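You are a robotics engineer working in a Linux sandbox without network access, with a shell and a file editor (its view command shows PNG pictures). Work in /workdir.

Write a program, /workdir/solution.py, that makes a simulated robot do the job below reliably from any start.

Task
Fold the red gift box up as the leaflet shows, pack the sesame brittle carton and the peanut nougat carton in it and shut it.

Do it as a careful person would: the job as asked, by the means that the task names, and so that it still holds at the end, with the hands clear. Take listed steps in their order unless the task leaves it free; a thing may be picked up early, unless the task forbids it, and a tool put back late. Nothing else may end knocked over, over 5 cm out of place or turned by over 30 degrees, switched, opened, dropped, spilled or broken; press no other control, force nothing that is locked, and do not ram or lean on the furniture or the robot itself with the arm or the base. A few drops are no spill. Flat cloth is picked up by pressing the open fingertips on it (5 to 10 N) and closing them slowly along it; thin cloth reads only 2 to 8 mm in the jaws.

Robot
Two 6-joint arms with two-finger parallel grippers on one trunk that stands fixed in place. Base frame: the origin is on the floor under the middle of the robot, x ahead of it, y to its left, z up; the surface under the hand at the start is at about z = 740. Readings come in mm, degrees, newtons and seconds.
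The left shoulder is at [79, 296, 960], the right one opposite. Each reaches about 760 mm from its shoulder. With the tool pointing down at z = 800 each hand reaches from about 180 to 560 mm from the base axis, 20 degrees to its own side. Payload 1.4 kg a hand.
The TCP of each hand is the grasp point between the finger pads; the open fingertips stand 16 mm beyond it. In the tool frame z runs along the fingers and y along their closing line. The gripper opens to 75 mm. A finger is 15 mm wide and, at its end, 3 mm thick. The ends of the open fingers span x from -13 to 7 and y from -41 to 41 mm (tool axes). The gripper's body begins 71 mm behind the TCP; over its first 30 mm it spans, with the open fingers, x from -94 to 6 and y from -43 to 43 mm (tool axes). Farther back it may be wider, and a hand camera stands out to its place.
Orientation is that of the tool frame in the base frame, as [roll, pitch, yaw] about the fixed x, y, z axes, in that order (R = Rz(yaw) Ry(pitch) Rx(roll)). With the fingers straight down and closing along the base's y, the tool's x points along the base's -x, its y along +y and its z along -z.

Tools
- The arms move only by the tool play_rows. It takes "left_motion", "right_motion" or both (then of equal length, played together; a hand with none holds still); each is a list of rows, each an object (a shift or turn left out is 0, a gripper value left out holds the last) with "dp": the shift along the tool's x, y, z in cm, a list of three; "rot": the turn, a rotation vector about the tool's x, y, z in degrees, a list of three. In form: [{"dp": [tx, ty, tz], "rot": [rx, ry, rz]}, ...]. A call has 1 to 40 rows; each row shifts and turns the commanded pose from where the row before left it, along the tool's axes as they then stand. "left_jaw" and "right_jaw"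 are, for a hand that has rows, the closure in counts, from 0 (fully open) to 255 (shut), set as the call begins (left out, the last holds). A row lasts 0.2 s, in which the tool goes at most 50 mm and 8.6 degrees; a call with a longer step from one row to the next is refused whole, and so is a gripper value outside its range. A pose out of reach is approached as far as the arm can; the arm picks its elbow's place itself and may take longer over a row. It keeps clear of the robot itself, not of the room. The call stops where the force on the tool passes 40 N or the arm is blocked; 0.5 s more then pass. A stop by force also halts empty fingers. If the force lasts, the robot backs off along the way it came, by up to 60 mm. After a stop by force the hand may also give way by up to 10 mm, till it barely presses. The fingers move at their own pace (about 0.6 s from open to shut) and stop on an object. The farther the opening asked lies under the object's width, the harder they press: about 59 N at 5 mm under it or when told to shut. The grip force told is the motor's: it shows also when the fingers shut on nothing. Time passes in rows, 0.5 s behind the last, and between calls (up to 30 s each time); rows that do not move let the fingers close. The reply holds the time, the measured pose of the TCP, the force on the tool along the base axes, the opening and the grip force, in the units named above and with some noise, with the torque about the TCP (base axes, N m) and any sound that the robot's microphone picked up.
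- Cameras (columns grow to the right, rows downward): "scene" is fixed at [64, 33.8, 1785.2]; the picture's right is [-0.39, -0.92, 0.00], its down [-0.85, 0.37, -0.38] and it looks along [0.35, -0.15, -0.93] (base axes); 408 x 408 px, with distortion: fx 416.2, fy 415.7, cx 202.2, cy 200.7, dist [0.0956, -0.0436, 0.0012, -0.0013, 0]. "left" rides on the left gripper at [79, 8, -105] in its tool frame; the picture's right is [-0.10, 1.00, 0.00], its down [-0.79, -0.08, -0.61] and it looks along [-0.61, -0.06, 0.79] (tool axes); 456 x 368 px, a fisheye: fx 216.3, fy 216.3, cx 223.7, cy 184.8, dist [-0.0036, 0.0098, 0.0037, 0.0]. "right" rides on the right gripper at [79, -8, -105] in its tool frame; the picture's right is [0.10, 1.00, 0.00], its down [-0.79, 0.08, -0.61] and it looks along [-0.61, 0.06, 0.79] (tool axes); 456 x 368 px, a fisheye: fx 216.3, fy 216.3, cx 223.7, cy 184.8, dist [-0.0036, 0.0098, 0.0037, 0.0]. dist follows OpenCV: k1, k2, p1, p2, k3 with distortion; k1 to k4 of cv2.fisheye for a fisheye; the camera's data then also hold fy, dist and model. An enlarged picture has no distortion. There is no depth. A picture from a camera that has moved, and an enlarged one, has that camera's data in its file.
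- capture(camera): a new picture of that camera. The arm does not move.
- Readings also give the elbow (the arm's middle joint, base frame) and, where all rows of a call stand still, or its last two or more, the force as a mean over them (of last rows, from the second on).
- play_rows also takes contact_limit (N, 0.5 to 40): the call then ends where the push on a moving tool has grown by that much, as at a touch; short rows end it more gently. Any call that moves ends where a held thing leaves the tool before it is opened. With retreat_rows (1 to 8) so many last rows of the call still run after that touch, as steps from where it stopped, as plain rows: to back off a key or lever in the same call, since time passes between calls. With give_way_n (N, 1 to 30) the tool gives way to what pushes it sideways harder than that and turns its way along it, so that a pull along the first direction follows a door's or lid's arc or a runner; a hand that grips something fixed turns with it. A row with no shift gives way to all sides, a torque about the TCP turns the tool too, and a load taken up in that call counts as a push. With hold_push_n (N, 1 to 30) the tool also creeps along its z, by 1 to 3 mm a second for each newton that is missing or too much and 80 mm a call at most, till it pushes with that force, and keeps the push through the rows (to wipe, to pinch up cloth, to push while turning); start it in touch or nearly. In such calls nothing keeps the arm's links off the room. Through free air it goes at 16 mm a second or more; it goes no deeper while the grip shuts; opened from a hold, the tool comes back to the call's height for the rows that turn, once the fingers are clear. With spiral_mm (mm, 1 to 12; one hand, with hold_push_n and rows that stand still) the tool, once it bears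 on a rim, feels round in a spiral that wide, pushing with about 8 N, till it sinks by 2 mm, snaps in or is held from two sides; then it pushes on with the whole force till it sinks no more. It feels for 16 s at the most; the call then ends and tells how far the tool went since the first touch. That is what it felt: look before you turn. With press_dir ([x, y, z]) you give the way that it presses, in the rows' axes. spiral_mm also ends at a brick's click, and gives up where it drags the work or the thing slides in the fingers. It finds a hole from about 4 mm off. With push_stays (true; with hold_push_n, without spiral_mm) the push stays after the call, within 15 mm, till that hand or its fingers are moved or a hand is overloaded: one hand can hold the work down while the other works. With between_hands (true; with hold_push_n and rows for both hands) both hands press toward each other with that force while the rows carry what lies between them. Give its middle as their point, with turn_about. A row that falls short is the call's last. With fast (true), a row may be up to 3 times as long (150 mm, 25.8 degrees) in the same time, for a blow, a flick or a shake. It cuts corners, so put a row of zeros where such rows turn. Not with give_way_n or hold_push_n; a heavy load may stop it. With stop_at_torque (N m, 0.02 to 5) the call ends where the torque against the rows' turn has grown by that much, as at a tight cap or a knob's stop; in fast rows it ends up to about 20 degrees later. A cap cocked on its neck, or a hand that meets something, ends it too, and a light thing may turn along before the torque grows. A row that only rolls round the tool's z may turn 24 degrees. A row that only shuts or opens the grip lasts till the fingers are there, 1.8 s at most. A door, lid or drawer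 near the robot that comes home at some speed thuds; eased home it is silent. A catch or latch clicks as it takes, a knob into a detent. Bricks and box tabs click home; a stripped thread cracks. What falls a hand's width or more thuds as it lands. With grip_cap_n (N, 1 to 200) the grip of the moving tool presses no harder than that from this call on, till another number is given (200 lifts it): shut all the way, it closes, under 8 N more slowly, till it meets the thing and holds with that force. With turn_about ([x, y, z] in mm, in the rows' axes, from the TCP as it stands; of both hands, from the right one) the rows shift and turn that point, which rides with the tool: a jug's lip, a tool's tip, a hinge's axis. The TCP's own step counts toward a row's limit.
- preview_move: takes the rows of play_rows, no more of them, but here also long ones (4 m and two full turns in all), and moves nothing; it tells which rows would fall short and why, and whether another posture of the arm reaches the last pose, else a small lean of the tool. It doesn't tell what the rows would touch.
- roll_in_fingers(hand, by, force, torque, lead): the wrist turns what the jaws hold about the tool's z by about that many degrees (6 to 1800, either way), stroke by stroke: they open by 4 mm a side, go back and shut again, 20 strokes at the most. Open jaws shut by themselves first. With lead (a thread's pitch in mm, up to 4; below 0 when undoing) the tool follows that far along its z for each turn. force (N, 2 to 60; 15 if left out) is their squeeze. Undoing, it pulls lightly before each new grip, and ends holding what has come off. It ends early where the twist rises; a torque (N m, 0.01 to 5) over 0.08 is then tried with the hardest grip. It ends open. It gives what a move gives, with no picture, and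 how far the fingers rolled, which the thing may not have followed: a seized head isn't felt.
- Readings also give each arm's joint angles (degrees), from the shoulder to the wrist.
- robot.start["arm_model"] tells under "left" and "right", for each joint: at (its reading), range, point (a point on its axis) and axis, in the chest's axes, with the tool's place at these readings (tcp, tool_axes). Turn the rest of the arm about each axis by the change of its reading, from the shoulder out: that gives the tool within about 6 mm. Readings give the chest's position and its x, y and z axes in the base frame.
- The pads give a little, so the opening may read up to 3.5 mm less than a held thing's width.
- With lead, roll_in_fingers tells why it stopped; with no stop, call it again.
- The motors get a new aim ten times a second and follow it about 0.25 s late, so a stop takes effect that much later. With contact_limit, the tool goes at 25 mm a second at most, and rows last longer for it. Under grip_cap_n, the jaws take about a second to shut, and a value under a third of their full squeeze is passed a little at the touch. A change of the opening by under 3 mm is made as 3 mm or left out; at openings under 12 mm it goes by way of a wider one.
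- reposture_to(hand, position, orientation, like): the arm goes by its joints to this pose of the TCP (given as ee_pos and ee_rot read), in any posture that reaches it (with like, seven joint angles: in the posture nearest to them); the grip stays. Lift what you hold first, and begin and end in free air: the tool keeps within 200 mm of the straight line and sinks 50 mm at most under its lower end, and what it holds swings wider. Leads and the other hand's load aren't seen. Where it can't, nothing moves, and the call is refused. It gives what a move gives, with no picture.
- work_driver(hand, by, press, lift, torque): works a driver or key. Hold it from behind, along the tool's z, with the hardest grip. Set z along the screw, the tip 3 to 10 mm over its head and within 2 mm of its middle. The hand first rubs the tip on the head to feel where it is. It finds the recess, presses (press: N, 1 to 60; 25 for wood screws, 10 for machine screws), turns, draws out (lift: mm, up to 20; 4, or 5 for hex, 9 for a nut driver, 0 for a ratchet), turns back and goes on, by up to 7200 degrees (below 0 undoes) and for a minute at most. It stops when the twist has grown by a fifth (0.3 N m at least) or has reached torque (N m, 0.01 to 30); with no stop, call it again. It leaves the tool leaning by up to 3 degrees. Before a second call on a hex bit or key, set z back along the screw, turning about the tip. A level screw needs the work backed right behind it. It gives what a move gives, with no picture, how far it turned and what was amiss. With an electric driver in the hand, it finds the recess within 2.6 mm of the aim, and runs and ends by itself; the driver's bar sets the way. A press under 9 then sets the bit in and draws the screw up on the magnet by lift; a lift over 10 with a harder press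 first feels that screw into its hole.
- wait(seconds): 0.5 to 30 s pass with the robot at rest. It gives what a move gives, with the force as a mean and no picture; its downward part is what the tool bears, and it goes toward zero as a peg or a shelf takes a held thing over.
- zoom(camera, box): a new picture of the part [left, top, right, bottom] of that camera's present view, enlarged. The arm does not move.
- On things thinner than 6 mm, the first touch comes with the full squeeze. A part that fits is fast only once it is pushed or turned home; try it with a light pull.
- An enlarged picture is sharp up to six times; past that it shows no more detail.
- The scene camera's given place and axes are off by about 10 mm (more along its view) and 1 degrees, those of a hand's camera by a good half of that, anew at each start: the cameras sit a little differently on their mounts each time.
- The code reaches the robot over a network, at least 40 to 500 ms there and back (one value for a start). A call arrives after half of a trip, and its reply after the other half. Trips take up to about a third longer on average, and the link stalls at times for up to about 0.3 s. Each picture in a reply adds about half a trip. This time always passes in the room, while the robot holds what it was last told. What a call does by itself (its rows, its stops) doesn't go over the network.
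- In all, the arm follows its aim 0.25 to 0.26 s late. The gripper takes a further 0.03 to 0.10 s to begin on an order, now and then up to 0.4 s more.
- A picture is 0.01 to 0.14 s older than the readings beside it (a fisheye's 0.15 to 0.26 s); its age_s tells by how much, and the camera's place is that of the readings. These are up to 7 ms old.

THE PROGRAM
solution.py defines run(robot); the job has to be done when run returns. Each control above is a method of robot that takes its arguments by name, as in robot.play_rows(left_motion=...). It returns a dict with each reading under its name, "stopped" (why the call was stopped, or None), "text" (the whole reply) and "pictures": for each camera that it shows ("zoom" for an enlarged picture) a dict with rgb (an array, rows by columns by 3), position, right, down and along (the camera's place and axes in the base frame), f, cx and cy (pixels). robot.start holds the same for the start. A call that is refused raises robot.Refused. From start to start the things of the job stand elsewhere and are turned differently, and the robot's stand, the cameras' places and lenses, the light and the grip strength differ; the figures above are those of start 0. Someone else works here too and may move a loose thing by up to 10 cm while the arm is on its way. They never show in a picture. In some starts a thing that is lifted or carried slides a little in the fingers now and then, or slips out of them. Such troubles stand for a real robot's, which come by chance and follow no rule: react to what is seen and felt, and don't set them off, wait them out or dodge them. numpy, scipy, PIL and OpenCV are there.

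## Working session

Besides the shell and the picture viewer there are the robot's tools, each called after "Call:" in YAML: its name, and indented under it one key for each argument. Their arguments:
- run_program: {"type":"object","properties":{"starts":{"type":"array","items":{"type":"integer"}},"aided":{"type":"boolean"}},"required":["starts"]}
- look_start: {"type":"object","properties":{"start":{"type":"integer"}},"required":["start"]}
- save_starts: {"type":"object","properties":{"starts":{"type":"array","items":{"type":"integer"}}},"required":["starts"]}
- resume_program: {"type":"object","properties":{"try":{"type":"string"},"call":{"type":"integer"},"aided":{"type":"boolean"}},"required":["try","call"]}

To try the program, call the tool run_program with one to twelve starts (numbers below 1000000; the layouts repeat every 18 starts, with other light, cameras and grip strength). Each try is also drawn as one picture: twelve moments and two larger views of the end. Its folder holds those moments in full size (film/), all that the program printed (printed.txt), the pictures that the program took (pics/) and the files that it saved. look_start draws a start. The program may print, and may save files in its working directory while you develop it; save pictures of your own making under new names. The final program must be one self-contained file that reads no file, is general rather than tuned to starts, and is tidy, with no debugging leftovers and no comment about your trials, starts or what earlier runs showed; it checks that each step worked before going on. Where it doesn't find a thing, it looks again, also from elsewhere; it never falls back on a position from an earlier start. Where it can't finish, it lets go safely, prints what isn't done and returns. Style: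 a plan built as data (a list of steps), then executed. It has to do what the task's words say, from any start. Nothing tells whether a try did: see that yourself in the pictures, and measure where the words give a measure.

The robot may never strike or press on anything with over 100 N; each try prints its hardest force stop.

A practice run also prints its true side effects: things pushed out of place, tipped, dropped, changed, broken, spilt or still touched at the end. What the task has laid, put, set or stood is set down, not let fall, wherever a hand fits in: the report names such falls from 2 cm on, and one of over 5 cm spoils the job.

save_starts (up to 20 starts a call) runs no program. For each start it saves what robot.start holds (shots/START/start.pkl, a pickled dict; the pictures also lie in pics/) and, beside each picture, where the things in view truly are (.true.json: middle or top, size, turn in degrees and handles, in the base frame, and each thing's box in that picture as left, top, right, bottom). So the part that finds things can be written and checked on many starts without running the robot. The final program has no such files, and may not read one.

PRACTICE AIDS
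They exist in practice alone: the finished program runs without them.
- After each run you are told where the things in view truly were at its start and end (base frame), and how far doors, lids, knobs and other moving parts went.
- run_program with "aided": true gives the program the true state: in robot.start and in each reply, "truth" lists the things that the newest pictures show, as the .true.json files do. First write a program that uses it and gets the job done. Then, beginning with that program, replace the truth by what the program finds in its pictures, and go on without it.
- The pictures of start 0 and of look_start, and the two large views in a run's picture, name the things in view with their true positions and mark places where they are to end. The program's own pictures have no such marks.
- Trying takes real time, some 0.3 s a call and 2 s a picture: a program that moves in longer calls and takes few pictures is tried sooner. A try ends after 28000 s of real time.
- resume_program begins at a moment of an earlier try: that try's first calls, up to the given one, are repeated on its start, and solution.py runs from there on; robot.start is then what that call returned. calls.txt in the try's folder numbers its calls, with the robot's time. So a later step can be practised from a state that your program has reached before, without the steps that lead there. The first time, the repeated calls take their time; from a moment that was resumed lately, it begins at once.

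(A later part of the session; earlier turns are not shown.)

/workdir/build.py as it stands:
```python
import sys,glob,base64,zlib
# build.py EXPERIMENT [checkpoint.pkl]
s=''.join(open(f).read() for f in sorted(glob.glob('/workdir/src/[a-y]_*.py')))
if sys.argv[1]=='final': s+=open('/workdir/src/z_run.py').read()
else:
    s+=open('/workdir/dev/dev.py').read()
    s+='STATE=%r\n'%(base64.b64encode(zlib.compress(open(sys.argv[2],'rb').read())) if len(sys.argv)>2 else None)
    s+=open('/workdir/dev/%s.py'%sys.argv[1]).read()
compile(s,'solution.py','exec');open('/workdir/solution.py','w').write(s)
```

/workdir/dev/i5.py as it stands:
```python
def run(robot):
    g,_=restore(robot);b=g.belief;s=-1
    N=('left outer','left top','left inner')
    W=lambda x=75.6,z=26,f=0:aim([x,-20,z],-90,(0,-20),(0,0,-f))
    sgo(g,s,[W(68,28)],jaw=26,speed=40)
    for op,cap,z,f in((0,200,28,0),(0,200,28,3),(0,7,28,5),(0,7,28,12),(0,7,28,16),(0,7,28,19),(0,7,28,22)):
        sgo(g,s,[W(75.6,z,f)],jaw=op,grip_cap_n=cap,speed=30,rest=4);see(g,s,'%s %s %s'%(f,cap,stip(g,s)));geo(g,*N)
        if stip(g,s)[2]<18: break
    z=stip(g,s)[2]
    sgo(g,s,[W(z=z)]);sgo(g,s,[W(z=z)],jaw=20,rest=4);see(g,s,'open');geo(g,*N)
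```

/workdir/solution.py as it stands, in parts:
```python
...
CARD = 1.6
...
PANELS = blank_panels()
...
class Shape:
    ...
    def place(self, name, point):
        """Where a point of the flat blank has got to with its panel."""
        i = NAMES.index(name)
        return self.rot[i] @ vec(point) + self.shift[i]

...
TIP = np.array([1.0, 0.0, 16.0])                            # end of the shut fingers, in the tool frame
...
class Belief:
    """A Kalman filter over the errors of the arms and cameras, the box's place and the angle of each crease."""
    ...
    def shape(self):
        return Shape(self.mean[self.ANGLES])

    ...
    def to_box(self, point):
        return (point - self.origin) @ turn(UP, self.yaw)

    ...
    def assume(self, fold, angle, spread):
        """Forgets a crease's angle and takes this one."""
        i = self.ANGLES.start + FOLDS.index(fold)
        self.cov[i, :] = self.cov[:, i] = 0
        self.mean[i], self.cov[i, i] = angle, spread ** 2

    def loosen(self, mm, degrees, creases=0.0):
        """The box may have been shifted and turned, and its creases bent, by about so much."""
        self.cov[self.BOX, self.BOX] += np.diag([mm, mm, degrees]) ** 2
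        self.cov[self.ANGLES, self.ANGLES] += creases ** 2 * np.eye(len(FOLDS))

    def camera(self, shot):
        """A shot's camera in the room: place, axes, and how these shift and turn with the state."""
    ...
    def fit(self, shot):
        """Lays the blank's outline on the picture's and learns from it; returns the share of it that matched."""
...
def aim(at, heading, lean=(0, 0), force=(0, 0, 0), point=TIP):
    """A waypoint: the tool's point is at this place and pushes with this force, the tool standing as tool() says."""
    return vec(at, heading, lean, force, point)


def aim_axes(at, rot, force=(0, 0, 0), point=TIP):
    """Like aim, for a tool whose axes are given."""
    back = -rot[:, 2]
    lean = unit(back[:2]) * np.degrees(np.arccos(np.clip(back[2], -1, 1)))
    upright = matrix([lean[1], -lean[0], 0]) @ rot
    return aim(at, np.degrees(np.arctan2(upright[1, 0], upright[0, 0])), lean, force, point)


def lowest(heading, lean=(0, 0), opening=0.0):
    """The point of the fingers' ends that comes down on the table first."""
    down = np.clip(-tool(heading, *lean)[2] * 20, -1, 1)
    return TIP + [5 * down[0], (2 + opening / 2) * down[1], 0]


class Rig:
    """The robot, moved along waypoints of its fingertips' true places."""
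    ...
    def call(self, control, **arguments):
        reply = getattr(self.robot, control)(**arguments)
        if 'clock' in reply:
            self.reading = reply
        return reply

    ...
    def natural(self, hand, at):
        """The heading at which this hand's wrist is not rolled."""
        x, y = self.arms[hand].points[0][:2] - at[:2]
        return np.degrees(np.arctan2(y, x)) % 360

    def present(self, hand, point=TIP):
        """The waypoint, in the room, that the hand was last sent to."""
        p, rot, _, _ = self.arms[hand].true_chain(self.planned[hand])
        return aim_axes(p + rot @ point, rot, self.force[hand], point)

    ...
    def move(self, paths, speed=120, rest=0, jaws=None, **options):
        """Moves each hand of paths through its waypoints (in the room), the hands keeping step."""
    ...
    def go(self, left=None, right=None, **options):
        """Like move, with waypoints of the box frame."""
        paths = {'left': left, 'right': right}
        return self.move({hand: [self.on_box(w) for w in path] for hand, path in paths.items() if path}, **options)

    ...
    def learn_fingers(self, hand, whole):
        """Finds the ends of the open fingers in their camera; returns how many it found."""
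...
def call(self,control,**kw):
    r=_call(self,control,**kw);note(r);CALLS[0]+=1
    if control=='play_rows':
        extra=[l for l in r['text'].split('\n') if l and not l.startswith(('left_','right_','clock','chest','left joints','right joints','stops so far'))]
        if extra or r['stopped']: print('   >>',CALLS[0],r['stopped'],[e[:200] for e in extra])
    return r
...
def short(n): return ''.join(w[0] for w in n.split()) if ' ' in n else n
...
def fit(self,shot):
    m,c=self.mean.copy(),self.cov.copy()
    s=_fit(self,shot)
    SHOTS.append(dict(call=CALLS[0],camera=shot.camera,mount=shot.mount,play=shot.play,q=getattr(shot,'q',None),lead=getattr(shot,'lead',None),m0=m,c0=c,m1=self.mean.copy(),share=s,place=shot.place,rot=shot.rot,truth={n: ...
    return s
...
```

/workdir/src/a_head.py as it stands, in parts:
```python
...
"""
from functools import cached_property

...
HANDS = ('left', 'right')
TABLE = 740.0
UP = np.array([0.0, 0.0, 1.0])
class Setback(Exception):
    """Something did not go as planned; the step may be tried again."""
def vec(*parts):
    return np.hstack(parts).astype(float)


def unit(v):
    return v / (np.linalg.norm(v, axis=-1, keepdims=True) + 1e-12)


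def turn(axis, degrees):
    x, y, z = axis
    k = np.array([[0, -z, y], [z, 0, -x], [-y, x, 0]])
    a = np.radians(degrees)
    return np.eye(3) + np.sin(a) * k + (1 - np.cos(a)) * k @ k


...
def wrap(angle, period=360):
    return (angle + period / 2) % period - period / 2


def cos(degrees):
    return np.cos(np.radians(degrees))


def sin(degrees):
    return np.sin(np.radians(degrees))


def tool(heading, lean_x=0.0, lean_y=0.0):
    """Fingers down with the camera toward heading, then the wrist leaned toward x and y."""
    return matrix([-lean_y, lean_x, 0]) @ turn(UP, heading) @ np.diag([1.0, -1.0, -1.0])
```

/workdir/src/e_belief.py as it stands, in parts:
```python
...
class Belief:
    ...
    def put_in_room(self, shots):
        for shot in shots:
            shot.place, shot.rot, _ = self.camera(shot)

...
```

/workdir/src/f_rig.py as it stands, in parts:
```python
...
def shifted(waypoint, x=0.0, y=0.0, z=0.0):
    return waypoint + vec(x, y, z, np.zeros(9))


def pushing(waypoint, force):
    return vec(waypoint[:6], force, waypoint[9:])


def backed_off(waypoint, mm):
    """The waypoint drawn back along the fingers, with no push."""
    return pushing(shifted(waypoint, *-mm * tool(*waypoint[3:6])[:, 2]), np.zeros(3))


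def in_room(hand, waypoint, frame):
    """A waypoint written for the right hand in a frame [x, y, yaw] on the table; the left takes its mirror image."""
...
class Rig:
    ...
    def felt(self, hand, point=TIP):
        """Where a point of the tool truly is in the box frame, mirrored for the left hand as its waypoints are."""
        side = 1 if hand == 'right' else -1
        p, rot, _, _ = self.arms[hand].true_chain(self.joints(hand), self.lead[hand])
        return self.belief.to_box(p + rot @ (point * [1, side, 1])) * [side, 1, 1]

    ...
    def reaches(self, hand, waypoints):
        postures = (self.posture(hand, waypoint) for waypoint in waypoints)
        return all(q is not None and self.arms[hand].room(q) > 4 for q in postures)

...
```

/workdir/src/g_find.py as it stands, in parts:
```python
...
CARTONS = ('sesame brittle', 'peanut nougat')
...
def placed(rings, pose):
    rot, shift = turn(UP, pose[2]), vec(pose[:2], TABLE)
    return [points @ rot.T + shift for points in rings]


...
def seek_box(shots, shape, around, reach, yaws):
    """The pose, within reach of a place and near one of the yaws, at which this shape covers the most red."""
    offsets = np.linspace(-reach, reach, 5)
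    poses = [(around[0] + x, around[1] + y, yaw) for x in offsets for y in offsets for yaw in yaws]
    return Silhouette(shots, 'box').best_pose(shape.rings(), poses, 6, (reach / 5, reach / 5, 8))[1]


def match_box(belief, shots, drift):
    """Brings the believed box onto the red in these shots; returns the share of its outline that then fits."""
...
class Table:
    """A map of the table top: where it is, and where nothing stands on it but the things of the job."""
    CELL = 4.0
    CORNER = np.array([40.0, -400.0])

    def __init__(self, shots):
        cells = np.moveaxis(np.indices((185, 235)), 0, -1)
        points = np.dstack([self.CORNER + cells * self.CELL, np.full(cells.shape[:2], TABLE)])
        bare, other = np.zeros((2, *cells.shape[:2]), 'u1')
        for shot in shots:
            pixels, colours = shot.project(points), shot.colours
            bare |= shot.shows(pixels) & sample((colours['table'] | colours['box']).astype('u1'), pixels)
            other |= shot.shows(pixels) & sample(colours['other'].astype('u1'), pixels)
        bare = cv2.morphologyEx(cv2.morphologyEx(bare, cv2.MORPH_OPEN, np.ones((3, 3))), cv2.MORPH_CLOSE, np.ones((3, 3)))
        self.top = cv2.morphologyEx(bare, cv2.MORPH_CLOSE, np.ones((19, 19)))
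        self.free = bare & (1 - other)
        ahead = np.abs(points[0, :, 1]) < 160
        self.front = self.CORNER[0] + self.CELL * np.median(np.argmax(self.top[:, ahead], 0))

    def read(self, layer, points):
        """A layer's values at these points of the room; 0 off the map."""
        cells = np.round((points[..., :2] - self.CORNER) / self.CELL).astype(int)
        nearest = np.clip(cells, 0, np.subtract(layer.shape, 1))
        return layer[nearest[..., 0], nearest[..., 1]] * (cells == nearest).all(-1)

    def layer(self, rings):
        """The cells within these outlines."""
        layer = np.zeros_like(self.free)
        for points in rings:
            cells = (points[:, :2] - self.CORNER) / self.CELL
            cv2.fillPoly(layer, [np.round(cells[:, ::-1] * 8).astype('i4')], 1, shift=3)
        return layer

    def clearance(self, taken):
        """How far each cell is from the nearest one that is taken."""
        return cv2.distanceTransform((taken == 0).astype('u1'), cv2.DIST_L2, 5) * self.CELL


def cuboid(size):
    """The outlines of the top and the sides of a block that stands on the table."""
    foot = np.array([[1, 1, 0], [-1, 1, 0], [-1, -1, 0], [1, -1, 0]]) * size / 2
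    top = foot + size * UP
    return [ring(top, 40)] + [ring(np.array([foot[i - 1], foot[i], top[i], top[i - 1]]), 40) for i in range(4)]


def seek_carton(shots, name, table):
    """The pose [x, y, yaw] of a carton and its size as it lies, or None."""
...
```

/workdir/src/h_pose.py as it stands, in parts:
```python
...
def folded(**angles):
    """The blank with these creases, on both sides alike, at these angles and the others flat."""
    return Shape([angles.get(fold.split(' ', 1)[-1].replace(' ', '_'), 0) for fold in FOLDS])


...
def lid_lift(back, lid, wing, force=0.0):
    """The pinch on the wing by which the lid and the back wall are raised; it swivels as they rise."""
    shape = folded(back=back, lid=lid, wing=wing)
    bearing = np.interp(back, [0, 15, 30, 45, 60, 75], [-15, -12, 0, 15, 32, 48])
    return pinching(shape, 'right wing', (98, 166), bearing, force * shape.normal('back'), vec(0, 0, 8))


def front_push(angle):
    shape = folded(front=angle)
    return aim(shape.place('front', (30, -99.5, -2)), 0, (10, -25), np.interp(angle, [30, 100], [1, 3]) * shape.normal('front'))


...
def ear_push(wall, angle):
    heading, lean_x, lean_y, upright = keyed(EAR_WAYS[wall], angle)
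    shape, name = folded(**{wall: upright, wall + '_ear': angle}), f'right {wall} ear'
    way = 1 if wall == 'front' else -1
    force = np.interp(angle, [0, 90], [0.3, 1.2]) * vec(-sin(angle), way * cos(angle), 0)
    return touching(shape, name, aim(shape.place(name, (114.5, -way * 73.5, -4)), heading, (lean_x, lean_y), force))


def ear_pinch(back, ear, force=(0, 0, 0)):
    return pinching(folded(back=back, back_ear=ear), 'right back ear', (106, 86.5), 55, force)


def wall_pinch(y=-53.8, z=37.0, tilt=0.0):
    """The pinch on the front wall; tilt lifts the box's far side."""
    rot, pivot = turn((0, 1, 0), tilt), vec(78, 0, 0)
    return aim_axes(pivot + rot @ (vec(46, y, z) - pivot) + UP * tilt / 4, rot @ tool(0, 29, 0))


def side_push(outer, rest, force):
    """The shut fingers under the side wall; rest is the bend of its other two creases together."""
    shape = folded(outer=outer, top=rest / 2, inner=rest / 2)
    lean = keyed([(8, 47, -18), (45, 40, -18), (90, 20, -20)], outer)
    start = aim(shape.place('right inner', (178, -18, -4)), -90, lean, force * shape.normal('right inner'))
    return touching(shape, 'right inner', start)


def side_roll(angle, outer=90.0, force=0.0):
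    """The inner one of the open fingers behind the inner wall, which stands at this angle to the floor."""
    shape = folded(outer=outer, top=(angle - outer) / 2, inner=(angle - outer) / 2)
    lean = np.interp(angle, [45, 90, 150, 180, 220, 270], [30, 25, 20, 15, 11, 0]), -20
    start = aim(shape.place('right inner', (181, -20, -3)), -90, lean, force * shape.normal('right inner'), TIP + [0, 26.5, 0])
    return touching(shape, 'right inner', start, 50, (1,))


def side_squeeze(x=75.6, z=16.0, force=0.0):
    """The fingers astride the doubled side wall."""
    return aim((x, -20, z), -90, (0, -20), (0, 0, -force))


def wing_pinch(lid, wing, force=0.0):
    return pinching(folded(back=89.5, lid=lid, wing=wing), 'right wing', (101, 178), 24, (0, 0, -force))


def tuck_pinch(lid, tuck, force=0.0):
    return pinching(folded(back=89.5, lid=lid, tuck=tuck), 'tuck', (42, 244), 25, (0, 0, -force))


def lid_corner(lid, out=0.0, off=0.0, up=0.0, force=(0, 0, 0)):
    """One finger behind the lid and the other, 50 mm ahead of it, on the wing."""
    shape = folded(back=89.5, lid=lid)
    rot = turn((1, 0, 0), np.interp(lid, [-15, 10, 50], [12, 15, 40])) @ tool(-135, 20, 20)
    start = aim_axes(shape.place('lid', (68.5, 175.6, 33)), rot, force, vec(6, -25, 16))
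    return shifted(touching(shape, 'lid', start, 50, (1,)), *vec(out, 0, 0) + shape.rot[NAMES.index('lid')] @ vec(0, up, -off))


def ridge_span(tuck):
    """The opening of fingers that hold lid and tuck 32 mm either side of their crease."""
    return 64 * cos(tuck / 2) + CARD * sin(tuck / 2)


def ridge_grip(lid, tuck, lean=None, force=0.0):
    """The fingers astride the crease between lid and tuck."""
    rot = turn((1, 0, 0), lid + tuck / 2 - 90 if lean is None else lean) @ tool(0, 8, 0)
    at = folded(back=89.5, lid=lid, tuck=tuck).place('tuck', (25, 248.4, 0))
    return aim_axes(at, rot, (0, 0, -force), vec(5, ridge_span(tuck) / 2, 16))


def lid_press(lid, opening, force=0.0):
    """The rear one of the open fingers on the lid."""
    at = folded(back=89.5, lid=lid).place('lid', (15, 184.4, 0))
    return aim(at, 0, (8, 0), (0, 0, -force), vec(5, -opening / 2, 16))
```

View /workdir/pics/m0.png

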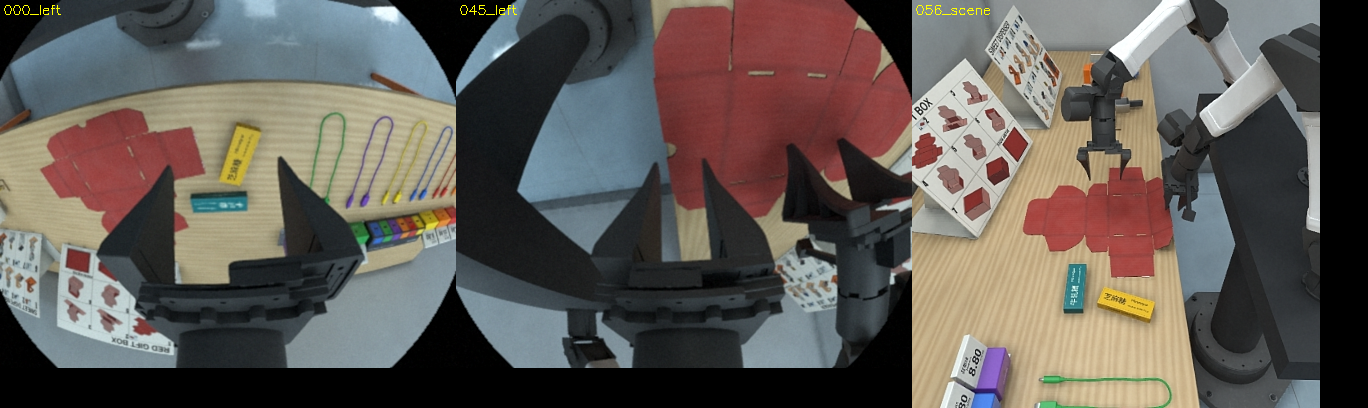

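```bash
cd /workdir; python3 - <<'E'
p='/workdir/src/g_find.py';s=open(p).read()
s=s.replace('''        ahead = np.abs(points[0, :, 1]) < 160
        self.front = self.CORNER[0] + self.CELL * np.median(np.argmax(self.top[:, ahead], 0))
''','''        x, ahead = points[:, 0, 0], np.abs(points[0, :, 1]) < 140
        self.front = np.median(x[np.argmax(self.top[:, ahead], 0)])
        blocked = (bare[:, ahead] == 0) & (x > self.front + 330)[:, None] | (x == x[-1])[:, None]
        self.back = np.percentile(x[np.argmax(blocked, 0)], 65)
''')
s=s.replace('''    """A map of the table top: where it is, and where nothing stands on it but the things of the job."""''','''    """A map of the table top: where it is, where it is free, and from where to where it is clear ahead."""''')
open(p,'w').write(s)
E
cat > src/i_bench.py <<'E'
# ---------------------------------------------------------------- looking, carrying and shifting

HELD = TIP - [0, 0, 2]      # the point of the tool that is in the middle of a carton
HAND_ROOM = [np.array([(x, y0, 0), (x, y1, 0), (-x, y1, 0), (-x, y0, 0)])
             for x, y0, y1 in ((265, -60, 40), (175, -135, 112))] + [
             np.array([(0, 100, 0), (230, 100, 0), (230, 230, 0), (0, 230, 0)])]


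def other(hand):
    return HANDS[hand == 'left']


class Bench:
    """The table with the box and the cartons on it, as the hands see and shift them."""

    def __init__(self, robot):
        self.rig = Rig(robot)
        self.belief, self.go = self.rig.belief, self.rig.go
        self.table = None
        self.cartons = {}           # name: pose and size, of those that have been found
        self.carried = None         # the hand that holds a carton and where it took it
        self.belief.mean[Belief.BOX] = 350, 0, -90

    def angle(self, fold):
        return self.belief.angle(fold)

    def stand(self):
        """A frame at the box, as far as both hands can comfortably follow it."""
        x, y, yaw = self.belief.pose
        return vec(np.clip(x, 280, 420), np.clip(y, -70, 50), np.clip(wrap(yaw + 90), -12, 12) - 90)

    # ------------------------------------------------------------ looking

    def views(self, poses):
        """A shot from each of these poses with each hand."""
        shots = []
        for pose in poses:
            self.go({hand: [pose] for hand in HANDS}, self.stand(), jaws=dict.fromkeys(HANDS, 75), rest=2)
            shots += [self.rig.shot(hand) for hand in HANDS]
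        return shots

    def survey(self):
        """Finds the flat blank, maps the table and finds the cartons."""
        shots = self.views(SURVEY)
        for shot in shots[-2:]:
            self.rig.learn_fingers(shot.camera, shot)
        self.belief.put_in_room(shots)
        self.belief.mean[Belief.BOX] = seek_box(shots, self.belief.shape, (400, -70), 160, range(0, 360, 15))
        self.belief.loosen(15)
        if np.median([self.belief.fit(shot) for shot in shots]) < 0.6:
            raise Setback('the blank was not found')
        shots += self.learn_arms()
        self.belief.put_in_room(shots)
        self.table = Table(shots)
        for name in CARTONS:
            self.find_carton(name, shots)
            pose, size = self.cartons[name]
            self.table.free |= self.table.layer(placed(cuboid(size + [36, 36, 0]), pose))

    def learn_arms(self):
        """Shows the flat blank to each hand from several sides, which tells how its arm truly stands."""
        shots, frame = [], self.stand()
        for hand in HANDS:
            self.go({other(hand): [ASIDE]}, frame, jaws={other(hand): 75})
            for pose in CLOSE_VIEWS:
                self.go({hand: [pose]}, frame, rest=1)
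                shots += self.look([hand], drift=0.2)
            self.rig.learn_fingers(hand, shots[-1])
        self.watch()
        return shots

    def watch(self, hands=HANDS):
        self.go({hand: [WATCH] for hand in hands}, self.stand(), jaws=dict.fromkeys(hands, 75), rest=2)

    def look(self, hands=HANDS, drift=2.0, expect=None):
        """Learns how the box stands from new pictures; expect has the likely angles of creases just bent.

        If the box is not about where it should be, it is sought, and a Setback tells that it has moved.
        """
        belief = self.belief
        for fold, angle in (expect or {}).items():
            belief.assume(fold, angle, 10)
        shots = [self.rig.shot(hand) for hand in hands]
        before = belief.pose
        if match_box(belief, shots, drift) < 0.6:
            belief.put_in_room(shots)
            belief.mean[Belief.BOX] = seek_box(shots, belief.shape, before, 110, before[2] + np.arange(-45, 46, 15))
            if match_box(belief, shots, 10) < 0.6:
                belief.mean[Belief.BOX] = before
                raise Setback('the box does not look as it should')
        self.moved = np.abs(belief.pose - before).max()
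        return shots

    def check_unmoved(self, hand):
        """A last look before the hand touches the box."""
        self.look([hand], drift=4)
        if self.moved > 20:
            raise Setback('the box has moved')

    def find_box(self):
        """Looks at the box anew, trusting little of what was believed, and from elsewhere if need be."""
        for pose in (WATCH, OTHER_WATCH, *SURVEY):
            self.go({hand: [pose] for hand in HANDS}, self.stand(), jaws=dict.fromkeys(HANDS, 75), rest=2)
            try:
                return self.look(drift=10, expect={fold: self.angle(fold) for fold in self.loose})
            except Setback:
                continue
        raise Setback('the box was not found')

    def find_carton(self, name, shots=()):
        """Finds a carton in these shots, or else in new ones from above."""
        self.cartons.pop(name, None)
        for poses in ((), SURVEY, (ASIDE, OTHER_WATCH)):
            shots = self.views(poses) if poses else shots
            self.belief.put_in_room(shots)
            found = seek_carton(shots, name, self.table)
            if found:
                self.cartons[name] = found
                return
        raise Setback(f'the {name} carton was not found')

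    def in_box(self, name):
        if name not in self.cartons or self.angle('left inner') < 80:
            return False
        x, y, _ = self.belief.to_box(vec(self.cartons[name][0][:2], TABLE))
        return abs(x) < 35 and abs(y) < 42

    # ------------------------------------------------------------ letting go

    def withdraw(self):
        """Sets down what is carried, lets go of the card and takes both hands up."""
        rig = self.rig
        if self.carried and rig.opening(self.carried[0]) > 10:
            hand, taken = self.carried
            self.attempt(rig.move, {hand: [shifted(taken, z=90), shifted(taken, z=12)]})
            self.attempt(rig.move, {hand: [taken]}, speed=20)
        self.carried = None
        low = {hand: rig.present(hand) for hand in HANDS if rig.present(hand)[2] < TABLE + 145}
        if low:
            self.attempt(rig.move, {hand: [backed_off(w, 0)] for hand, w in low.items()}, rest=3, grip_cap_n=200,
                         jaws={hand: min(75, rig.opening(hand) + 20) for hand in low})
        for hand, waypoint in low.items():
            away = backed_off(waypoint, 50)
            self.attempt(rig.move, {hand: [away]}, speed=50)
            self.attempt(rig.move, {hand: [shifted(rig.present(hand), z=max(0, TABLE + 160 - rig.present(hand)[2]))]})

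    @staticmethod
    def attempt(move, *arguments, **options):
        """Makes a move that may well fall short."""
        try:
            move(*arguments, **options)
        except Setback as setback:
            print('while letting go:', setback)

    # ------------------------------------------------------------ the cartons

    def grasp(self, hand, pose, height, lean):
        """The waypoint, in the room, of a hand that has a carton by its long sides, leaning toward its camera."""
        easiest = self.rig.natural(hand, pose) + (-10 if hand == 'left' else 10)
        heading = easiest + wrap(pose[2] - easiest, 180)
        return aim(vec(pose[:2], TABLE + height), heading, lean * vec(cos(heading), sin(heading)), point=HELD)

    def way_to_take(self, name):
        """A hand that reaches the carton, and how far it has to lean."""
        pose = self.cartons[name][0]
        for hand in HANDS if pose[1] > -60 else HANDS[::-1]:
            for lean in (14, 26, 2, 36):
                if self.rig.reaches(hand, [self.grasp(hand, pose, height, lean) for height in (9, 110)]):
                    return hand, lean
        raise Setback(f'the {name} carton is out of reach')

    def take(self, name):
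        """Comes down on a carton, looking as it goes, and lifts it a little; returns the hand and its lean."""
        rig, height = self.rig, 110
        hand, lean = self.way_to_take(name)
        self.go({other(hand): [ASIDE]}, self.stand())
        self.go({hand: [shifted(ASIDE, x=-30, z=-40)]}, self.stand())
        for _ in range(5):
            before = self.cartons.pop(name)[0]
            rig.move({hand: [self.grasp(hand, before, height, lean)]}, jaws={hand: 62}, rest=2, grip_cap_n=20)
            shots = [rig.shot(hand)]
            self.belief.put_in_room(shots)
            found = seek_carton(shots, name, self.table)
            if not found:
                raise Setback(f'the {name} carton is not where it was')
            pose, size = self.cartons[name] = found
            near = np.linalg.norm(pose[:2] - before[:2]) < 12 and abs(wrap(pose[2] - before[2], 180)) < 10
            if near and height < 110:
                break
            height = 50 if near else 110
        else:
            raise Setback(f'the {name} carton does not lie still')
        taken = self.grasp(hand, pose, 9, lean)
        rig.move({hand: [shifted(taken, z=28)]})
        rig.move({hand: [taken]}, speed=40, rest=1)
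        del self.cartons[name]
        rig.jaws({hand: 0}, grip_cap_n=20)
        if not size[1] - 6 < rig.opening(hand) < size[1] + 3:
            raise Setback(f'the fingers missed the {name} carton')
        self.carried = hand, taken
        self.carry(name, size, [shifted(taken, z=32)])
        return hand, lean, size

    def carry(self, name, size, path, **options):
        hand = self.carried[0]
        self.rig.move({hand: path}, **options)
        if self.rig.opening(hand) < size[1] - 6:
            raise Setback(f'the {name} carton has slipped out')

    def set_down(self, name, size, down, away):
        """Lowers the carried carton to a waypoint, lets go, leaves by a path and sees where it lies."""
        hand = self.carried[0]
        self.carry(name, size, [shifted(down, z=8)], speed=60)
        self.carry(name, size, [pushing(down, (0, 0, 0.5))], speed=20, rest=1)
        self.carried = None
        self.rig.move({hand: [down]}, jaws={hand: size[1] + 8}, rest=3)
        self.rig.move({hand: away}, speed=80, rest=1)
        self.rig.jaws({hand: 75})
        self.find_carton(name, [self.rig.shot(hand)])

    def in_the_way(self, name, needed):
        pose, size = self.cartons[name]
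        return not self.in_box(name) and (self.table.layer(placed(cuboid(size), pose)) & needed).any()

    def parking_place(self, name, needed, wanted):
        """A free place for a carton, off the cells that are needed and, if there is one, off those wanted too."""
        table = self.table
        hand, lean = self.way_to_take(name)
        things = 1 - table.free | table.layer([points for key, (pose, size) in self.cartons.items() if key != name
                                               for points in placed(cuboid(size), pose)])
        cells = np.argwhere(table.free)[::1]
        places = table.CORNER + table.CELL * cells[(cells % 2 == 0).all(1)]
        poses = np.vstack([np.c_[places, np.full(len(places), yaw)] for yaw in (0, 30, 60, 90, 120, 150)])
        outline = np.array([(x, y) for x in np.linspace(-56, 56, 9) for y in (-20, 0, 20)])
        along = np.c_[cos(poses[:, 2]), sin(poses[:, 2])]
        points = poses[:, None, :2] + outline[:, :1] * along[:, None] + outline[:, 1:] * along[:, None, ::-1] * [-1, 1]
        margin = table.read(table.clearance(things), points) - 8 - 14 * (np.abs(outline[:, 0]) < 30)
        distance = np.linalg.norm(poses[:, :2] - self.cartons[name][0][:2], axis=1)
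        for taken in (needed | wanted, needed):
            room = np.minimum(margin, table.read(table.clearance(taken), points) - 8).min(1)
            merit = np.minimum(room, 12) - distance / 40
            for i in sorted(np.flatnonzero(room >= 0), key=lambda i: -merit[i])[:300]:
                if self.rig.reaches(hand, [self.grasp(hand, poses[i], height, lean) for height in (9, 110)]):
                    return poses[i]
        raise Setback(f'there is no room for the {name} carton')

    def clear(self, needed, wanted):
        """Puts aside each carton that lies on the cells that are needed."""
        for name in CARTONS:
            if name not in self.cartons:
                self.find_carton(name)
            if self.in_the_way(name, needed):
                pose = self.parking_place(name, needed, wanted)
                hand, lean, size = self.take(name)
                down = self.grasp(hand, pose, 9, lean)
                self.carry(name, size, [shifted(down, z=32)])
                self.set_down(name, size, down, [shifted(down, z=100)])
                self.go({hand: [shifted(ASIDE, x=-30, z=-40)]}, self.stand())
                self.watch()

    # ------------------------------------------------------------ the box's place

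    def work_place(self):
        """The pose at which both hands get at the box best, as far as the table has room for it."""
        nearest = self.table.front + (125 if self.angle('front') < 15 else 70)
        farthest = self.table.back - 285
        return vec(max(nearest, min(350, farthest)), 0, -90)

    def route(self):
        """Poses by which the box gets to the work place: to its depth and square first, then sideways."""
        pose, goal = self.belief.pose, self.work_place()
        swing = wrap(goal[2] - pose[2])
        strokes = int(np.ceil(abs(swing) / 45)) * (abs(swing) > 12)
        turns = [vec(goal[0], pose[1], pose[2] + swing * k / strokes) for k in range(1, strokes + 1)]
        return [pose] + turns + [vec(goal[:2], pose[2] + swing)]

    def in_place(self, mm, degrees):
        off = self.belief.pose - self.work_place()
        return np.abs(off[:2]).max() < mm and abs(wrap(off[2])) < degrees

    def work_room(self, pose):
        """The cells that the box and the hands need for the folding, with the box at this pose."""
        lid_flat = self.angle('back') < 45
        return self.table.layer(placed(self.belief.shape.rings() + HAND_ROOM[:2 + lid_flat], pose))

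    def arrange(self, mm=22, degrees=6):
        """Brings the box to the work place, if it is farther off than this, and clears the room round it."""
        for _ in range(8):
            if self.in_place(mm, degrees):
                room = self.work_room(self.belief.pose)
                return self.clear(room, room)
            route, rings = self.route(), self.belief.shape.rings()
            poses = [pose for a, b in zip(route, route[1:]) for pose in np.linspace(a, b, 12)]
            swept = self.table.layer([points for pose in poses for points in placed(rings, pose)])
            self.clear(cv2.dilate(swept, np.ones((3, 3))), self.work_room(route[-1]))
            self.look(drift=4)
            if self.moved < 10:
                (self.drag if self.angle('left outer') + self.angle('right outer') < 15 else self.pull)(route[1])
                self.belief.mean[Belief.BOX] = route[1]
                self.watch()
                self.look(drift=10)
                mm, degrees = min(mm, 10), min(degrees, 3)
        raise Setback('the box did not come to its place')

    def drag(self, goal, press=3.5):
        """Slides the blank to a pose under the fingertips of both hands."""
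        rig, start = self.rig, self.belief.pose
        swing, square = goal[2] - start[2], abs(wrap(start[2] + 90)) < 25 and abs(wrap(goal[2] + 90)) < 25
        across = 165 * vec(-cos(start[2]), -sin(start[2]), 0) if square else turn(UP, -swing / 2) @ vec(0, 92, 0)
        shares = np.linspace(0, 1, int(abs(swing) / 8) + 3)
        touch, slide = {}, {}
        for hand, side in zip(HANDS, (1, -1)):
            track = [vec((start + t * (goal - start))[:2], TABLE + 0.6) + turn(UP, swing * t) @ across * side for t in shares]
            touch[hand] = []
            for at in track:
                stretch = np.linalg.norm((at - rig.arms[hand].points[0])[:2])
                lean = -np.interp(stretch, [460, 660], [5, 30]), 20 * side
                touch[hand].append(aim(at, 180, lean, point=lowest(180, lean)))
            ways = np.diff(track, axis=0)
            ways /= np.maximum(np.linalg.norm(ways, axis=1, keepdims=True), 3)
            slide[hand] = [pushing(w, 0.55 * (press + 1) * way - press * UP) for w, way in zip(touch[hand][1:], ways)]
        rig.move({hand: [shifted(touch[hand][0], z=100), shifted(touch[hand][0], z=45)] for hand in HANDS}, rest=2)
        self.look(drift=4)
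        if self.moved > 12:
            raise Setback('the box has moved')
        rig.move({hand: [shifted(touch[hand][0], z=9)] for hand in HANDS}, jaws=dict.fromkeys(HANDS, 0), grip_cap_n=200)
        rig.move({hand: [touch[hand][0], pushing(touch[hand][0], -press * UP)] for hand in HANDS}, speed=20)
        rig.move({hand: slide[hand] + [pushing(touch[hand][-1], -press * UP)] for hand in HANDS}, speed=50)
        rig.move({hand: [shifted(touch[hand][-1], z=z) for z in (10, 100)] for hand in HANDS})

    def pinch(self, poses, cap=200, **options):
        """Shuts the fingers of each hand at its waypoint and feels that they have card between them."""
        self.go({hand: [pose] for hand, pose in poses.items()}, jaws=dict.fromkeys(poses, 0), rest=5, grip_cap_n=cap, **options)
        for hand in poses:
            if not 0.5 < self.rig.opening(hand) < 5:
                raise Setback(f'the {hand} fingers missed the card')

    def pinch_front_wall(self, hand):
        """Takes the front wall between the fingers, which also sets it upright."""
        y = -53.5 - 40 * cos(self.angle('front'))
        self.go({hand: [wall_pinch(y, 100)]}, jaws={hand: 40})
        self.go({hand: [wall_pinch(y)]}, speed=80)
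        self.pinch({hand: wall_pinch()}, speed=25)

    def free_front_wall(self, hand):
        self.go({hand: [wall_pinch()]}, jaws={hand: 40}, rest=2)
        self.go({hand: [wall_pinch(z=105)]})
        self.watch([hand])

    def pull(self, goal):
        """Moves the half-folded box to a pose by its front wall."""
        hand = 'right' if self.belief.pose[1] < 40 else 'left'
        self.pinch_front_wall(hand)
        self.go({hand: [pushing(wall_pinch(z=39), 0.3 * UP)]}, goal, speed=40)
        self.belief.mean[Belief.BOX] = goal
        self.free_front_wall(hand)


E
cat > src/j_job.py <<'E'
# ---------------------------------------------------------------- folding and packing

def springs_back_to(angle):
    """Where a crease comes to rest that was bent this far."""
    return 0.6 * (angle - 13)


class Job(Bench):
    """The steps of the leaflet. Each begins and ends with both hands watching the box."""

    def __init__(self, robot):
        super().__init__(robot)
        self.loose = set()          # creases that the step under way may have left at any angle
        self.locked = set()         # sides whose tabs have clicked home

    def pin(self, hand, pose, force):
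        """Presses the flat card to the table with this force."""
        self.go({hand: [backed_off(pose, 70), backed_off(pose, 9)]}, jaws={hand: 75})
        self.go({hand: [pose, pushing(pose, force)]}, speed=20)

    def unpin(self, hand, pose):
        self.go({hand: [pose, backed_off(pose, 80)]}, speed=100)

    def bend(self, hand, pose, angles, force, most):
        """Pushes a crease through these angles, as hard as it takes to keep up; returns the angle reached."""
        for angle in angles:
            waypoint, way = pose(angle), (pose(angle + 1) - pose(angle - 1))[:3] / 2
            for _ in range(3):
                self.go({hand: [pushing(waypoint, force * unit(way))]}, speed=50)
                lag = (waypoint[:3] - self.rig.felt(hand, waypoint[9:])) @ unit(way)
                force = np.clip(force + np.clip(0.12 * lag, -1, 1.2), 0, most)
                if lag < 5:
                    break
        return angle - lag / np.linalg.norm(way)

    def prise(self, hand, fold, edge, out, heading, lean, top):
        """Catches a flat panel's free edge on one finger and swings it up by about top degrees."""
        out, edge = vec(out, 0), vec(edge, 0)
        radius = (edge[:2] - PANELS[fold][1]) @ out[:2]
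        lean = lean + 7 * out[:2]
        point = lowest(heading, lean)
        point[1] = 15 * np.sign(tool(heading)[:, 1] @ out)

        def at(outward, z, inward=0.0, upward=0.0):
            return aim(edge + outward * out + z * UP, heading, lean, upward * UP - inward * out, point)

        self.go({hand: [at(-5, 45)]}, jaws={hand: 30}, rest=1)
        self.check_unmoved(hand)
        angle = max(0, self.angle(fold))
        gap = radius * sin(angle)

        def on_arc(angle, force, along):
            outward = radius * (cos(angle) - 1) - gap * sin(7)
            return at(outward, radius * sin(angle) - gap, force * cos(along), 2 - force * sin(along))

        start = on_arc(angle, 0, 0)[:3] @ out - edge @ out
        self.go({hand: [at(start + 3, 9)]}, speed=60)
        self.go({hand: [at(start + 3, 0), at(start + 3, -0.5, 0, -4), at(start - 1, -0.5, 10, -4), at(start - 1, -0.5, 10, -2)]},
                speed=22)
        for _ in range(5):
            ahead = np.linspace(angle, min(top + 4, angle + 20), 4)[1:]
            self.go({hand: [on_arc(a, 10, max(angle, a - 8)) for a in ahead]}, speed=40)
            angle = np.degrees(np.arcsin(np.clip((self.rig.felt(hand, point)[2] + gap) / radius, 0, 1)))
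            if angle > top - 8:
                break
        self.go({hand: [pushing(on_arc(angle, 0, 0), (0, 0, 2)), at(8, radius * sin(angle)), at(8, 70)]}, speed=70)
        return springs_back_to(angle)

    def lift_front_wall(self):
        self.pin('right', ON_BACK_WALL, (0, -3, -20))
        rest = self.prise('left', 'front', (30, -111.8), (0, -1), 0, (18, 0), 54)
        self.unpin('right', ON_BACK_WALL)
        return {'front': rest}

    def lift_wing(self):
        self.pin('left', ON_LID, (-3, 0, -20))
        self.go({'right': [aim((170, 110, 90), -80, (15, -15))]})
        rest = self.prise('right', 'right wing', (119.7, 166), (1, 0), -90, (0, -15), 22)
        self.unpin('left', ON_LID)
        return {'right wing': rest}

    def pinch_flat_wing(self):
        """Slips a finger under the wing of the flat lid, turns the wing up and takes it."""
        axes = tool(*lid_lift(0, 0, 45)[3:6])

        def lower_finger(at, back=0.0, force=(0, 0, 0)):
            return aim_axes(at, axes, force, vec(1, -12, 15.5 - back))

        self.pin('left', ON_LID, (0, 0, -12))
        self.go({'right': [aim((180, 110, 90), -80, (35, -15)), lower_finger((130, 166, 40))]}, jaws={'right': 24}, rest=1)
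        self.check_unmoved('right')
        self.go({'right': [lower_finger((126, 166, 9))]}, speed=60)
        self.go({'right': [lower_finger((125, 166, 2.5), 0, (0, 0, -1)), lower_finger((112, 166, 2.5), 0, (-3, 0, -1))]}, speed=20)
        path = [lower_finger(folded(wing=wing).place('right wing', (119.7, 166, 0)), back)
                for wing, back in ((20, 7), (30, 9), (40, 12), (46, 16))]
        deep = aim_axes(folded(wing=46).place('right wing', (98, 166, 0)), axes, point=vec(0, -12, 8))
        self.go({'right': path + [deep]}, speed=40)
        self.pinch({'right': lid_lift(0, 0, 45)}, cap=5, speed=20)
        self.unpin('left', ON_LID)
        self.pin('left', ON_SIDE_WALL, (0, 0, -15))

    def raise_back_wall(self):
        """Lifts the lid by its wing and so bends the back wall well past upright, for it springs back."""
        if self.angle('back') < 10:
            self.pinch_flat_wing()
        else:
            self.pin('left', ON_SIDE_WALL, (0, 0, -15))
            self.check_unmoved('right')
            pose = lid_lift(self.angle('back'), self.angle('lid'), self.angle('right wing'))
            self.go({'right': [backed_off(pose, 50), pose]}, jaws={'right': 30}, speed=80)
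            self.pinch({'right': pose}, cap=5)
        self.go({'right': [lid_lift(back, lid, wing, 1) for back, lid, wing in
                           ((15, 5, 45), (30, 9, 45), (45, 11, 45), (60, 13, 45), (75, 15, 42))
                           if back > min(self.angle('back'), 70)]}, speed=40)
        self.pinch({'right': lid_lift(75, 15, 42, 1)})
        reached = self.bend('right', lambda back: lid_lift(back, np.interp(back, [70, 146], [87, 103]) - back, 42),
                            (85, 97, 109, 121, 132, 143), 3.5, 9)
        self.rig.call('wait', seconds=25)
        self.go({'right': [lid_lift(125, -33, 35), lid_lift(105, -24, 30), lid_lift(92, -18, 25)]}, speed=40)
        self.rig.jaws({'right': 30})
        self.go({'right': [backed_off(lid_lift(92, -18, 25), 55)]})
        self.unpin('left', ON_SIDE_WALL)
        return {'back': springs_back_to(reached) + 10, 'lid': -24, 'right wing': 24}

    def raise_front_wall(self):
        self.pin('left', ON_SIDE_WALL, (0, 0, -15))
        self.check_unmoved('right')
        self.go({'right': [aim(at, 0, (10, -25)) for at in ((60, -130, 100), (30, -125, 12))]}, jaws={'right': 0})
        self.go({'right': [aim((30, -108, 12), 0, (10, -25))] + [front_push(a) for a in range(35, 111, 15)]}, speed=50)
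        reached = self.bend('right', front_push, (125, 138, 148), 3.2, 9)
        self.rig.call('wait', seconds=25)
        self.go({'right': [backed_off(front_push(a), 0) for a in (120, 100, 75)] + [aim((40, -80, 110), 0, (10, -25))]}, speed=80)
        self.unpin('left', ON_SIDE_WALL)
        return {'front': springs_back_to(reached) + 10}

    def fold_ear(self, hand, wall):
        def push(angle):
            return ear_push(wall, angle)

        way = 1 if wall == 'front' else -1
        self.pin(other(hand), ON_SIDE_WALL, (0, 0, -15))
        self.check_unmoved(hand)
        first = -5 if wall == 'front' else -15
        behind, after = backed_off(shifted(push(first), y=-20 * way), 0), backed_off(push(72), 0)
        over, clear = ((30, 0, 55), (35, 0, 55)) if wall == 'front' else ((50, -5, 45), (50, -25, 50))
        self.go({hand: [shifted(behind, *over), behind]}, jaws={hand: 0})
        self.go({hand: [push(angle) for angle in np.linspace(first, 112, 7)]}, speed=50)
        reached = self.bend(hand, push, (131, 149, 164), 1.2, 3)
        self.go({hand: [backed_off(push(angle), 0) for angle in (140, 112, 92)] + [after, shifted(after, *clear)]}, speed=70)
        self.unpin(other(hand), ON_SIDE_WALL)
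        return {f'{hand} {wall} ear': springs_back_to(reached) - 4, wall: self.angle(wall) - 7}

    def straighten_back_wall(self):
        """The ears have pressed the back wall outward; one of them serves to pull it upright."""
        self.pin('right', ON_SIDE_WALL, (0, 0, -15))
        self.check_unmoved('left')
        back, ear = self.angle('back'), self.angle('left back ear')
        taken, pulled = ear_pinch(back, ear), ear_pinch(92, ear, (0, -0.3, -1.5))
        self.go({'left': [shifted(taken, 0, -25, 50), taken]}, jaws={'left': 26})
        self.pinch({'left': taken}, cap=20)
        self.go({'left': [ear_pinch((back + 92) / 2, ear), pulled]}, speed=30, rest=1)
        self.rig.jaws({'left': 26})
        self.go({'left': [shifted(backed_off(pulled, 0), 0, -25, 50)]})
        self.unpin('right', ON_SIDE_WALL)
        return {'back': 86}

    def raise_side_wall(self, side):
        """One hand tips the box by its front wall, so that the other gets under the side wall."""
        def low(x, z):
            return aim((x, -18, z), -90, (47, -18))

        holder = other(side)
        self.pinch_front_wall(holder)
        self.look([side], drift=4, expect={'front': 90})
        self.go({side: [low(225, 70), low(212, 14)], holder: [wall_pinch(tilt=7)]}, jaws={side: 0}, rest=1)
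        self.go({side: [low(182, 14)]}, speed=60)
        self.go({side: [side_push(25, 3, 0.3)], holder: [wall_pinch()]}, speed=40)
        self.go({side: [side_push(a, a / 9, 0.6) for a in (40, 55, 70, 80, 92)] + [side_push(90, 35, 1)]}, speed=60, rest=10)
        path = [side_push(a, 10, 0) for a in (80, 60, 40)]
        self.go({side: path + [shifted(path[-1], 35, 0, 25), aim((200, -50, 170), -30, (15, -10))]}, speed=80)
        self.free_front_wall(holder)
        return {side + ' outer': 47, side + ' top': 4, side + ' inner': 4, 'front': 82}

    def roll_inner_wall(self, side):
        """Rolls the inner wall over into the box, squeezes it to the outer one and presses its tabs home."""
        holder, rig = other(side), self.rig
        self.pinch_front_wall(holder)
        self.look([side], drift=4, expect={'front': 90})
        outer = self.angle(side + ' outer')
        inner = outer + self.angle(side + ' top') + self.angle(side + ' inner')
        start = shifted(side_roll(inner - 4, outer - 4), x=14)
        self.go({side: [shifted(start, 15, 0, 60), start]}, jaws={side: 50})
        self.go({side: [side_roll(a, min(90, a - inner + outer - 2), 0.8)
                        for a in np.linspace(inner + 2, max(120, inner + 10), 4)]}, speed=60, rest=1)
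        self.bend(side, side_roll, [a for a in (140, 160, 180, 200, 218) if a > min(inner + 10, 210)], 1.2, 5)
        self.free_front_wall(holder)
        self.go({side: [side_squeeze(68, 26), side_squeeze(68)]}, jaws={side: 26}, speed=40)
        for closure in range(3):
            self.go({side: [side_squeeze()]}, jaws={side: closure}, grip_cap_n=200, speed=30, rest=4)
            if rig.opening(side) < 6.7 and rig.reading[side + '_grip_force'] > 30:
                break
        for force in (4, 13, 16, 19, 22):
            self.go({side: [side_squeeze(force=force)]}, jaws={side: 0}, grip_cap_n=7, speed=30, rest=3)
            if 'click' in rig.reading['text']:
                self.locked.add(side)
                break
        here = side_squeeze(z=rig.felt(side)[2])
        self.go({side: [here]})
        self.go({side: [here]}, jaws={side: 24}, rest=4, grip_cap_n=200)
        self.go({side: [shifted(side_squeeze(z=95), y=-25)]})
        angles = (90, 90, 90) if side in self.locked else (60, 50, 50)
        return {'front': 89, **{f'{side} {part}': angle for part, angle in zip(('outer', 'top', 'inner'), angles)}}

    def pack(self, name):
        """Lays a carton in the box: the first along the back wall, the second before it."""
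        if name not in self.cartons:
            self.find_carton(name)
        first = not any(self.in_box(key) for key in CARTONS)
        y, tilt = (26, -17) if first else (-23, 8)
        hand, lean, size = self.take(name)

        def over(x, y, z, tilt=0.0):
            waypoint = aim_axes((x, y, z), turn((1, 0, 0), -tilt) @ tool(0, lean, 0), point=HELD)
            return in_room(hand, waypoint, self.belief.pose)

        self.carry(name, size, [over(215, 10, 45), over(200, -5, 92)], rest=1)
        self.check_unmoved(other(hand))
        self.carry(name, size, [over(0, 0, 92), over(0, 0.8 * y, 72, tilt), over(0, y, 45, tilt)], speed=90)
        self.set_down(name, size, over(0, y, CARD + 1 + 9 * cos(tilt) + 20 * abs(sin(tilt)), tilt),
                      [over(0, 0.8 * y, 45, tilt), over(0, 0.4 * y, 70, tilt / 2), over(0, -5, 105)])
        return {}

    def fold_wings(self):
        """Each hand bends its wing past square, in turn, while the other steadies the lid."""
        def both(right, left, **options):
            self.go({'right': right, 'left': left}, **options)

        def at(wing, lid=-12):
            return wing_pinch(lid, wing, 1)

        taken = {hand: wing_pinch(self.angle('lid'), self.angle(hand + ' wing')) for hand in HANDS}
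        self.go({hand: [backed_off(pose, 50), pose] for hand, pose in taken.items()}, jaws=dict.fromkeys(HANDS, 30), speed=80, rest=1)
        self.pinch(taken)
        both([at(25, -20), at(45)], [at(25, -20), at(45)], speed=70)
        both([at(45)], [at(wing) for wing in (65, 85, 108)], speed=70, rest=25)
        both([at(wing) for wing in (45, 45, 65, 85, 108)], [at(80), at(55)], speed=70, rest=25)
        both([at(80, -3), at(55, -3)], [at(55, -3)], speed=70)
        last = wing_pinch(-3, 55)
        both([last], [last], jaws=dict.fromkeys(HANDS, 30), rest=3)
        both([backed_off(last, 50)], [backed_off(last, 50)])
        return {'left wing': 55, 'right wing': 55, 'lid': -17}

    def fold_tuck(self):
        taken = tuck_pinch(self.angle('lid'), self.angle('tuck'))
        self.go({'right': [shifted(taken, 80, -30, 0), shifted(taken, x=42), taken]}, jaws={'right': 30}, speed=100, rest=1)
        self.pinch({'right': taken})
        self.go({'right': [tuck_pinch(*key) for key in ((-10, 30), (-18, 60, 1), (-30, 90, 2), (-42, 112, 2))
                           if key[1] > self.angle('tuck')]}, speed=60)
        self.rig.call('wait', seconds=20)
        last = tuck_pinch(-4, 62)
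        self.go({'right': [tuck_pinch(-25, 85), last]}, speed=60)
        self.go({'right': [last]}, jaws={'right': 30}, rest=3)
        self.go({'right': [shifted(last, x=45), shifted(last, 110, -30, 0)]})
        return {'tuck': 64, 'lid': -15, 'right wing': 50}

    def enter_wings(self):
        """Both hands press the wings in and lower the lid till the wings are between the side walls."""
        def both(path, **options):
            self.go(dict.fromkeys(HANDS, path), **options)

        lid = min(self.angle('lid'), 20)
        both([lid_corner(lid, 75, 8, 25), lid_corner(lid, 42, 8), lid_corner(lid, 30, 4)], jaws=dict.fromkeys(HANDS, 50), speed=80, rest=1)
        path = [lid_corner(lid + 3, 18, 1, force=(-0.3, -0.5, -0.5))]
        path += [lid_corner(angle, out, force=(-0.7, -0.5, -0.5)) for angle, out in ((lid + 8, 8), (0, 0), (15, 0), (30, 0)) if angle > lid + 4]
        both(path + [lid_corner(angle, up=4, force=(-0.6, -0.6, -1)) for angle in (45, 58)], speed=50, rest=1)
        both([lid_corner(58, 12, up=4, force=(0, 0, -0.7))], speed=40, rest=20)
        both([lid_corner(58, 12, 10, 4), lid_corner(58, 20, 25, 4), lid_corner(58, 100, 25, 4)], speed=50)
        return {'lid': 35, 'left wing': 87, 'right wing': 87, 'tuck': self.angle('tuck')}

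    def shut_lid(self):
        """Squeezes the tuck under, leads it in behind the front wall and presses the lid down."""
        def grip(lid, tuck, force=0.0):
            self.go({'right': [ridge_grip(lid, tuck, force=force)]}, jaws={'right': ridge_span(tuck)}, speed=40, rest=1)

        lid, tuck = self.angle('lid'), self.angle('tuck')
        path = [ridge_grip(angle, tuck, -4) for angle in (lid - 14, lid, (lid + 54) / 2, 54)]
        self.go({'right': [shifted(path[0], 90, 0, 10), path[0]]}, jaws={'right': ridge_span(tuck)}, speed=100, grip_cap_n=200)
        self.go({'right': path[1:]}, speed=50, rest=1)
        for angle in (80, 95, 106, 116, 126):
            grip(54, angle, np.interp(angle, [80, 126], [0, 1.5]))
        grip(62, 126, 1.5)
        grip(69, 120, 1.5)
        opening = ridge_span(120) + 8
        self.rig.jaws({'right': opening})
        self.go({'right': [lid_press(69, opening, 1)]}, speed=40)
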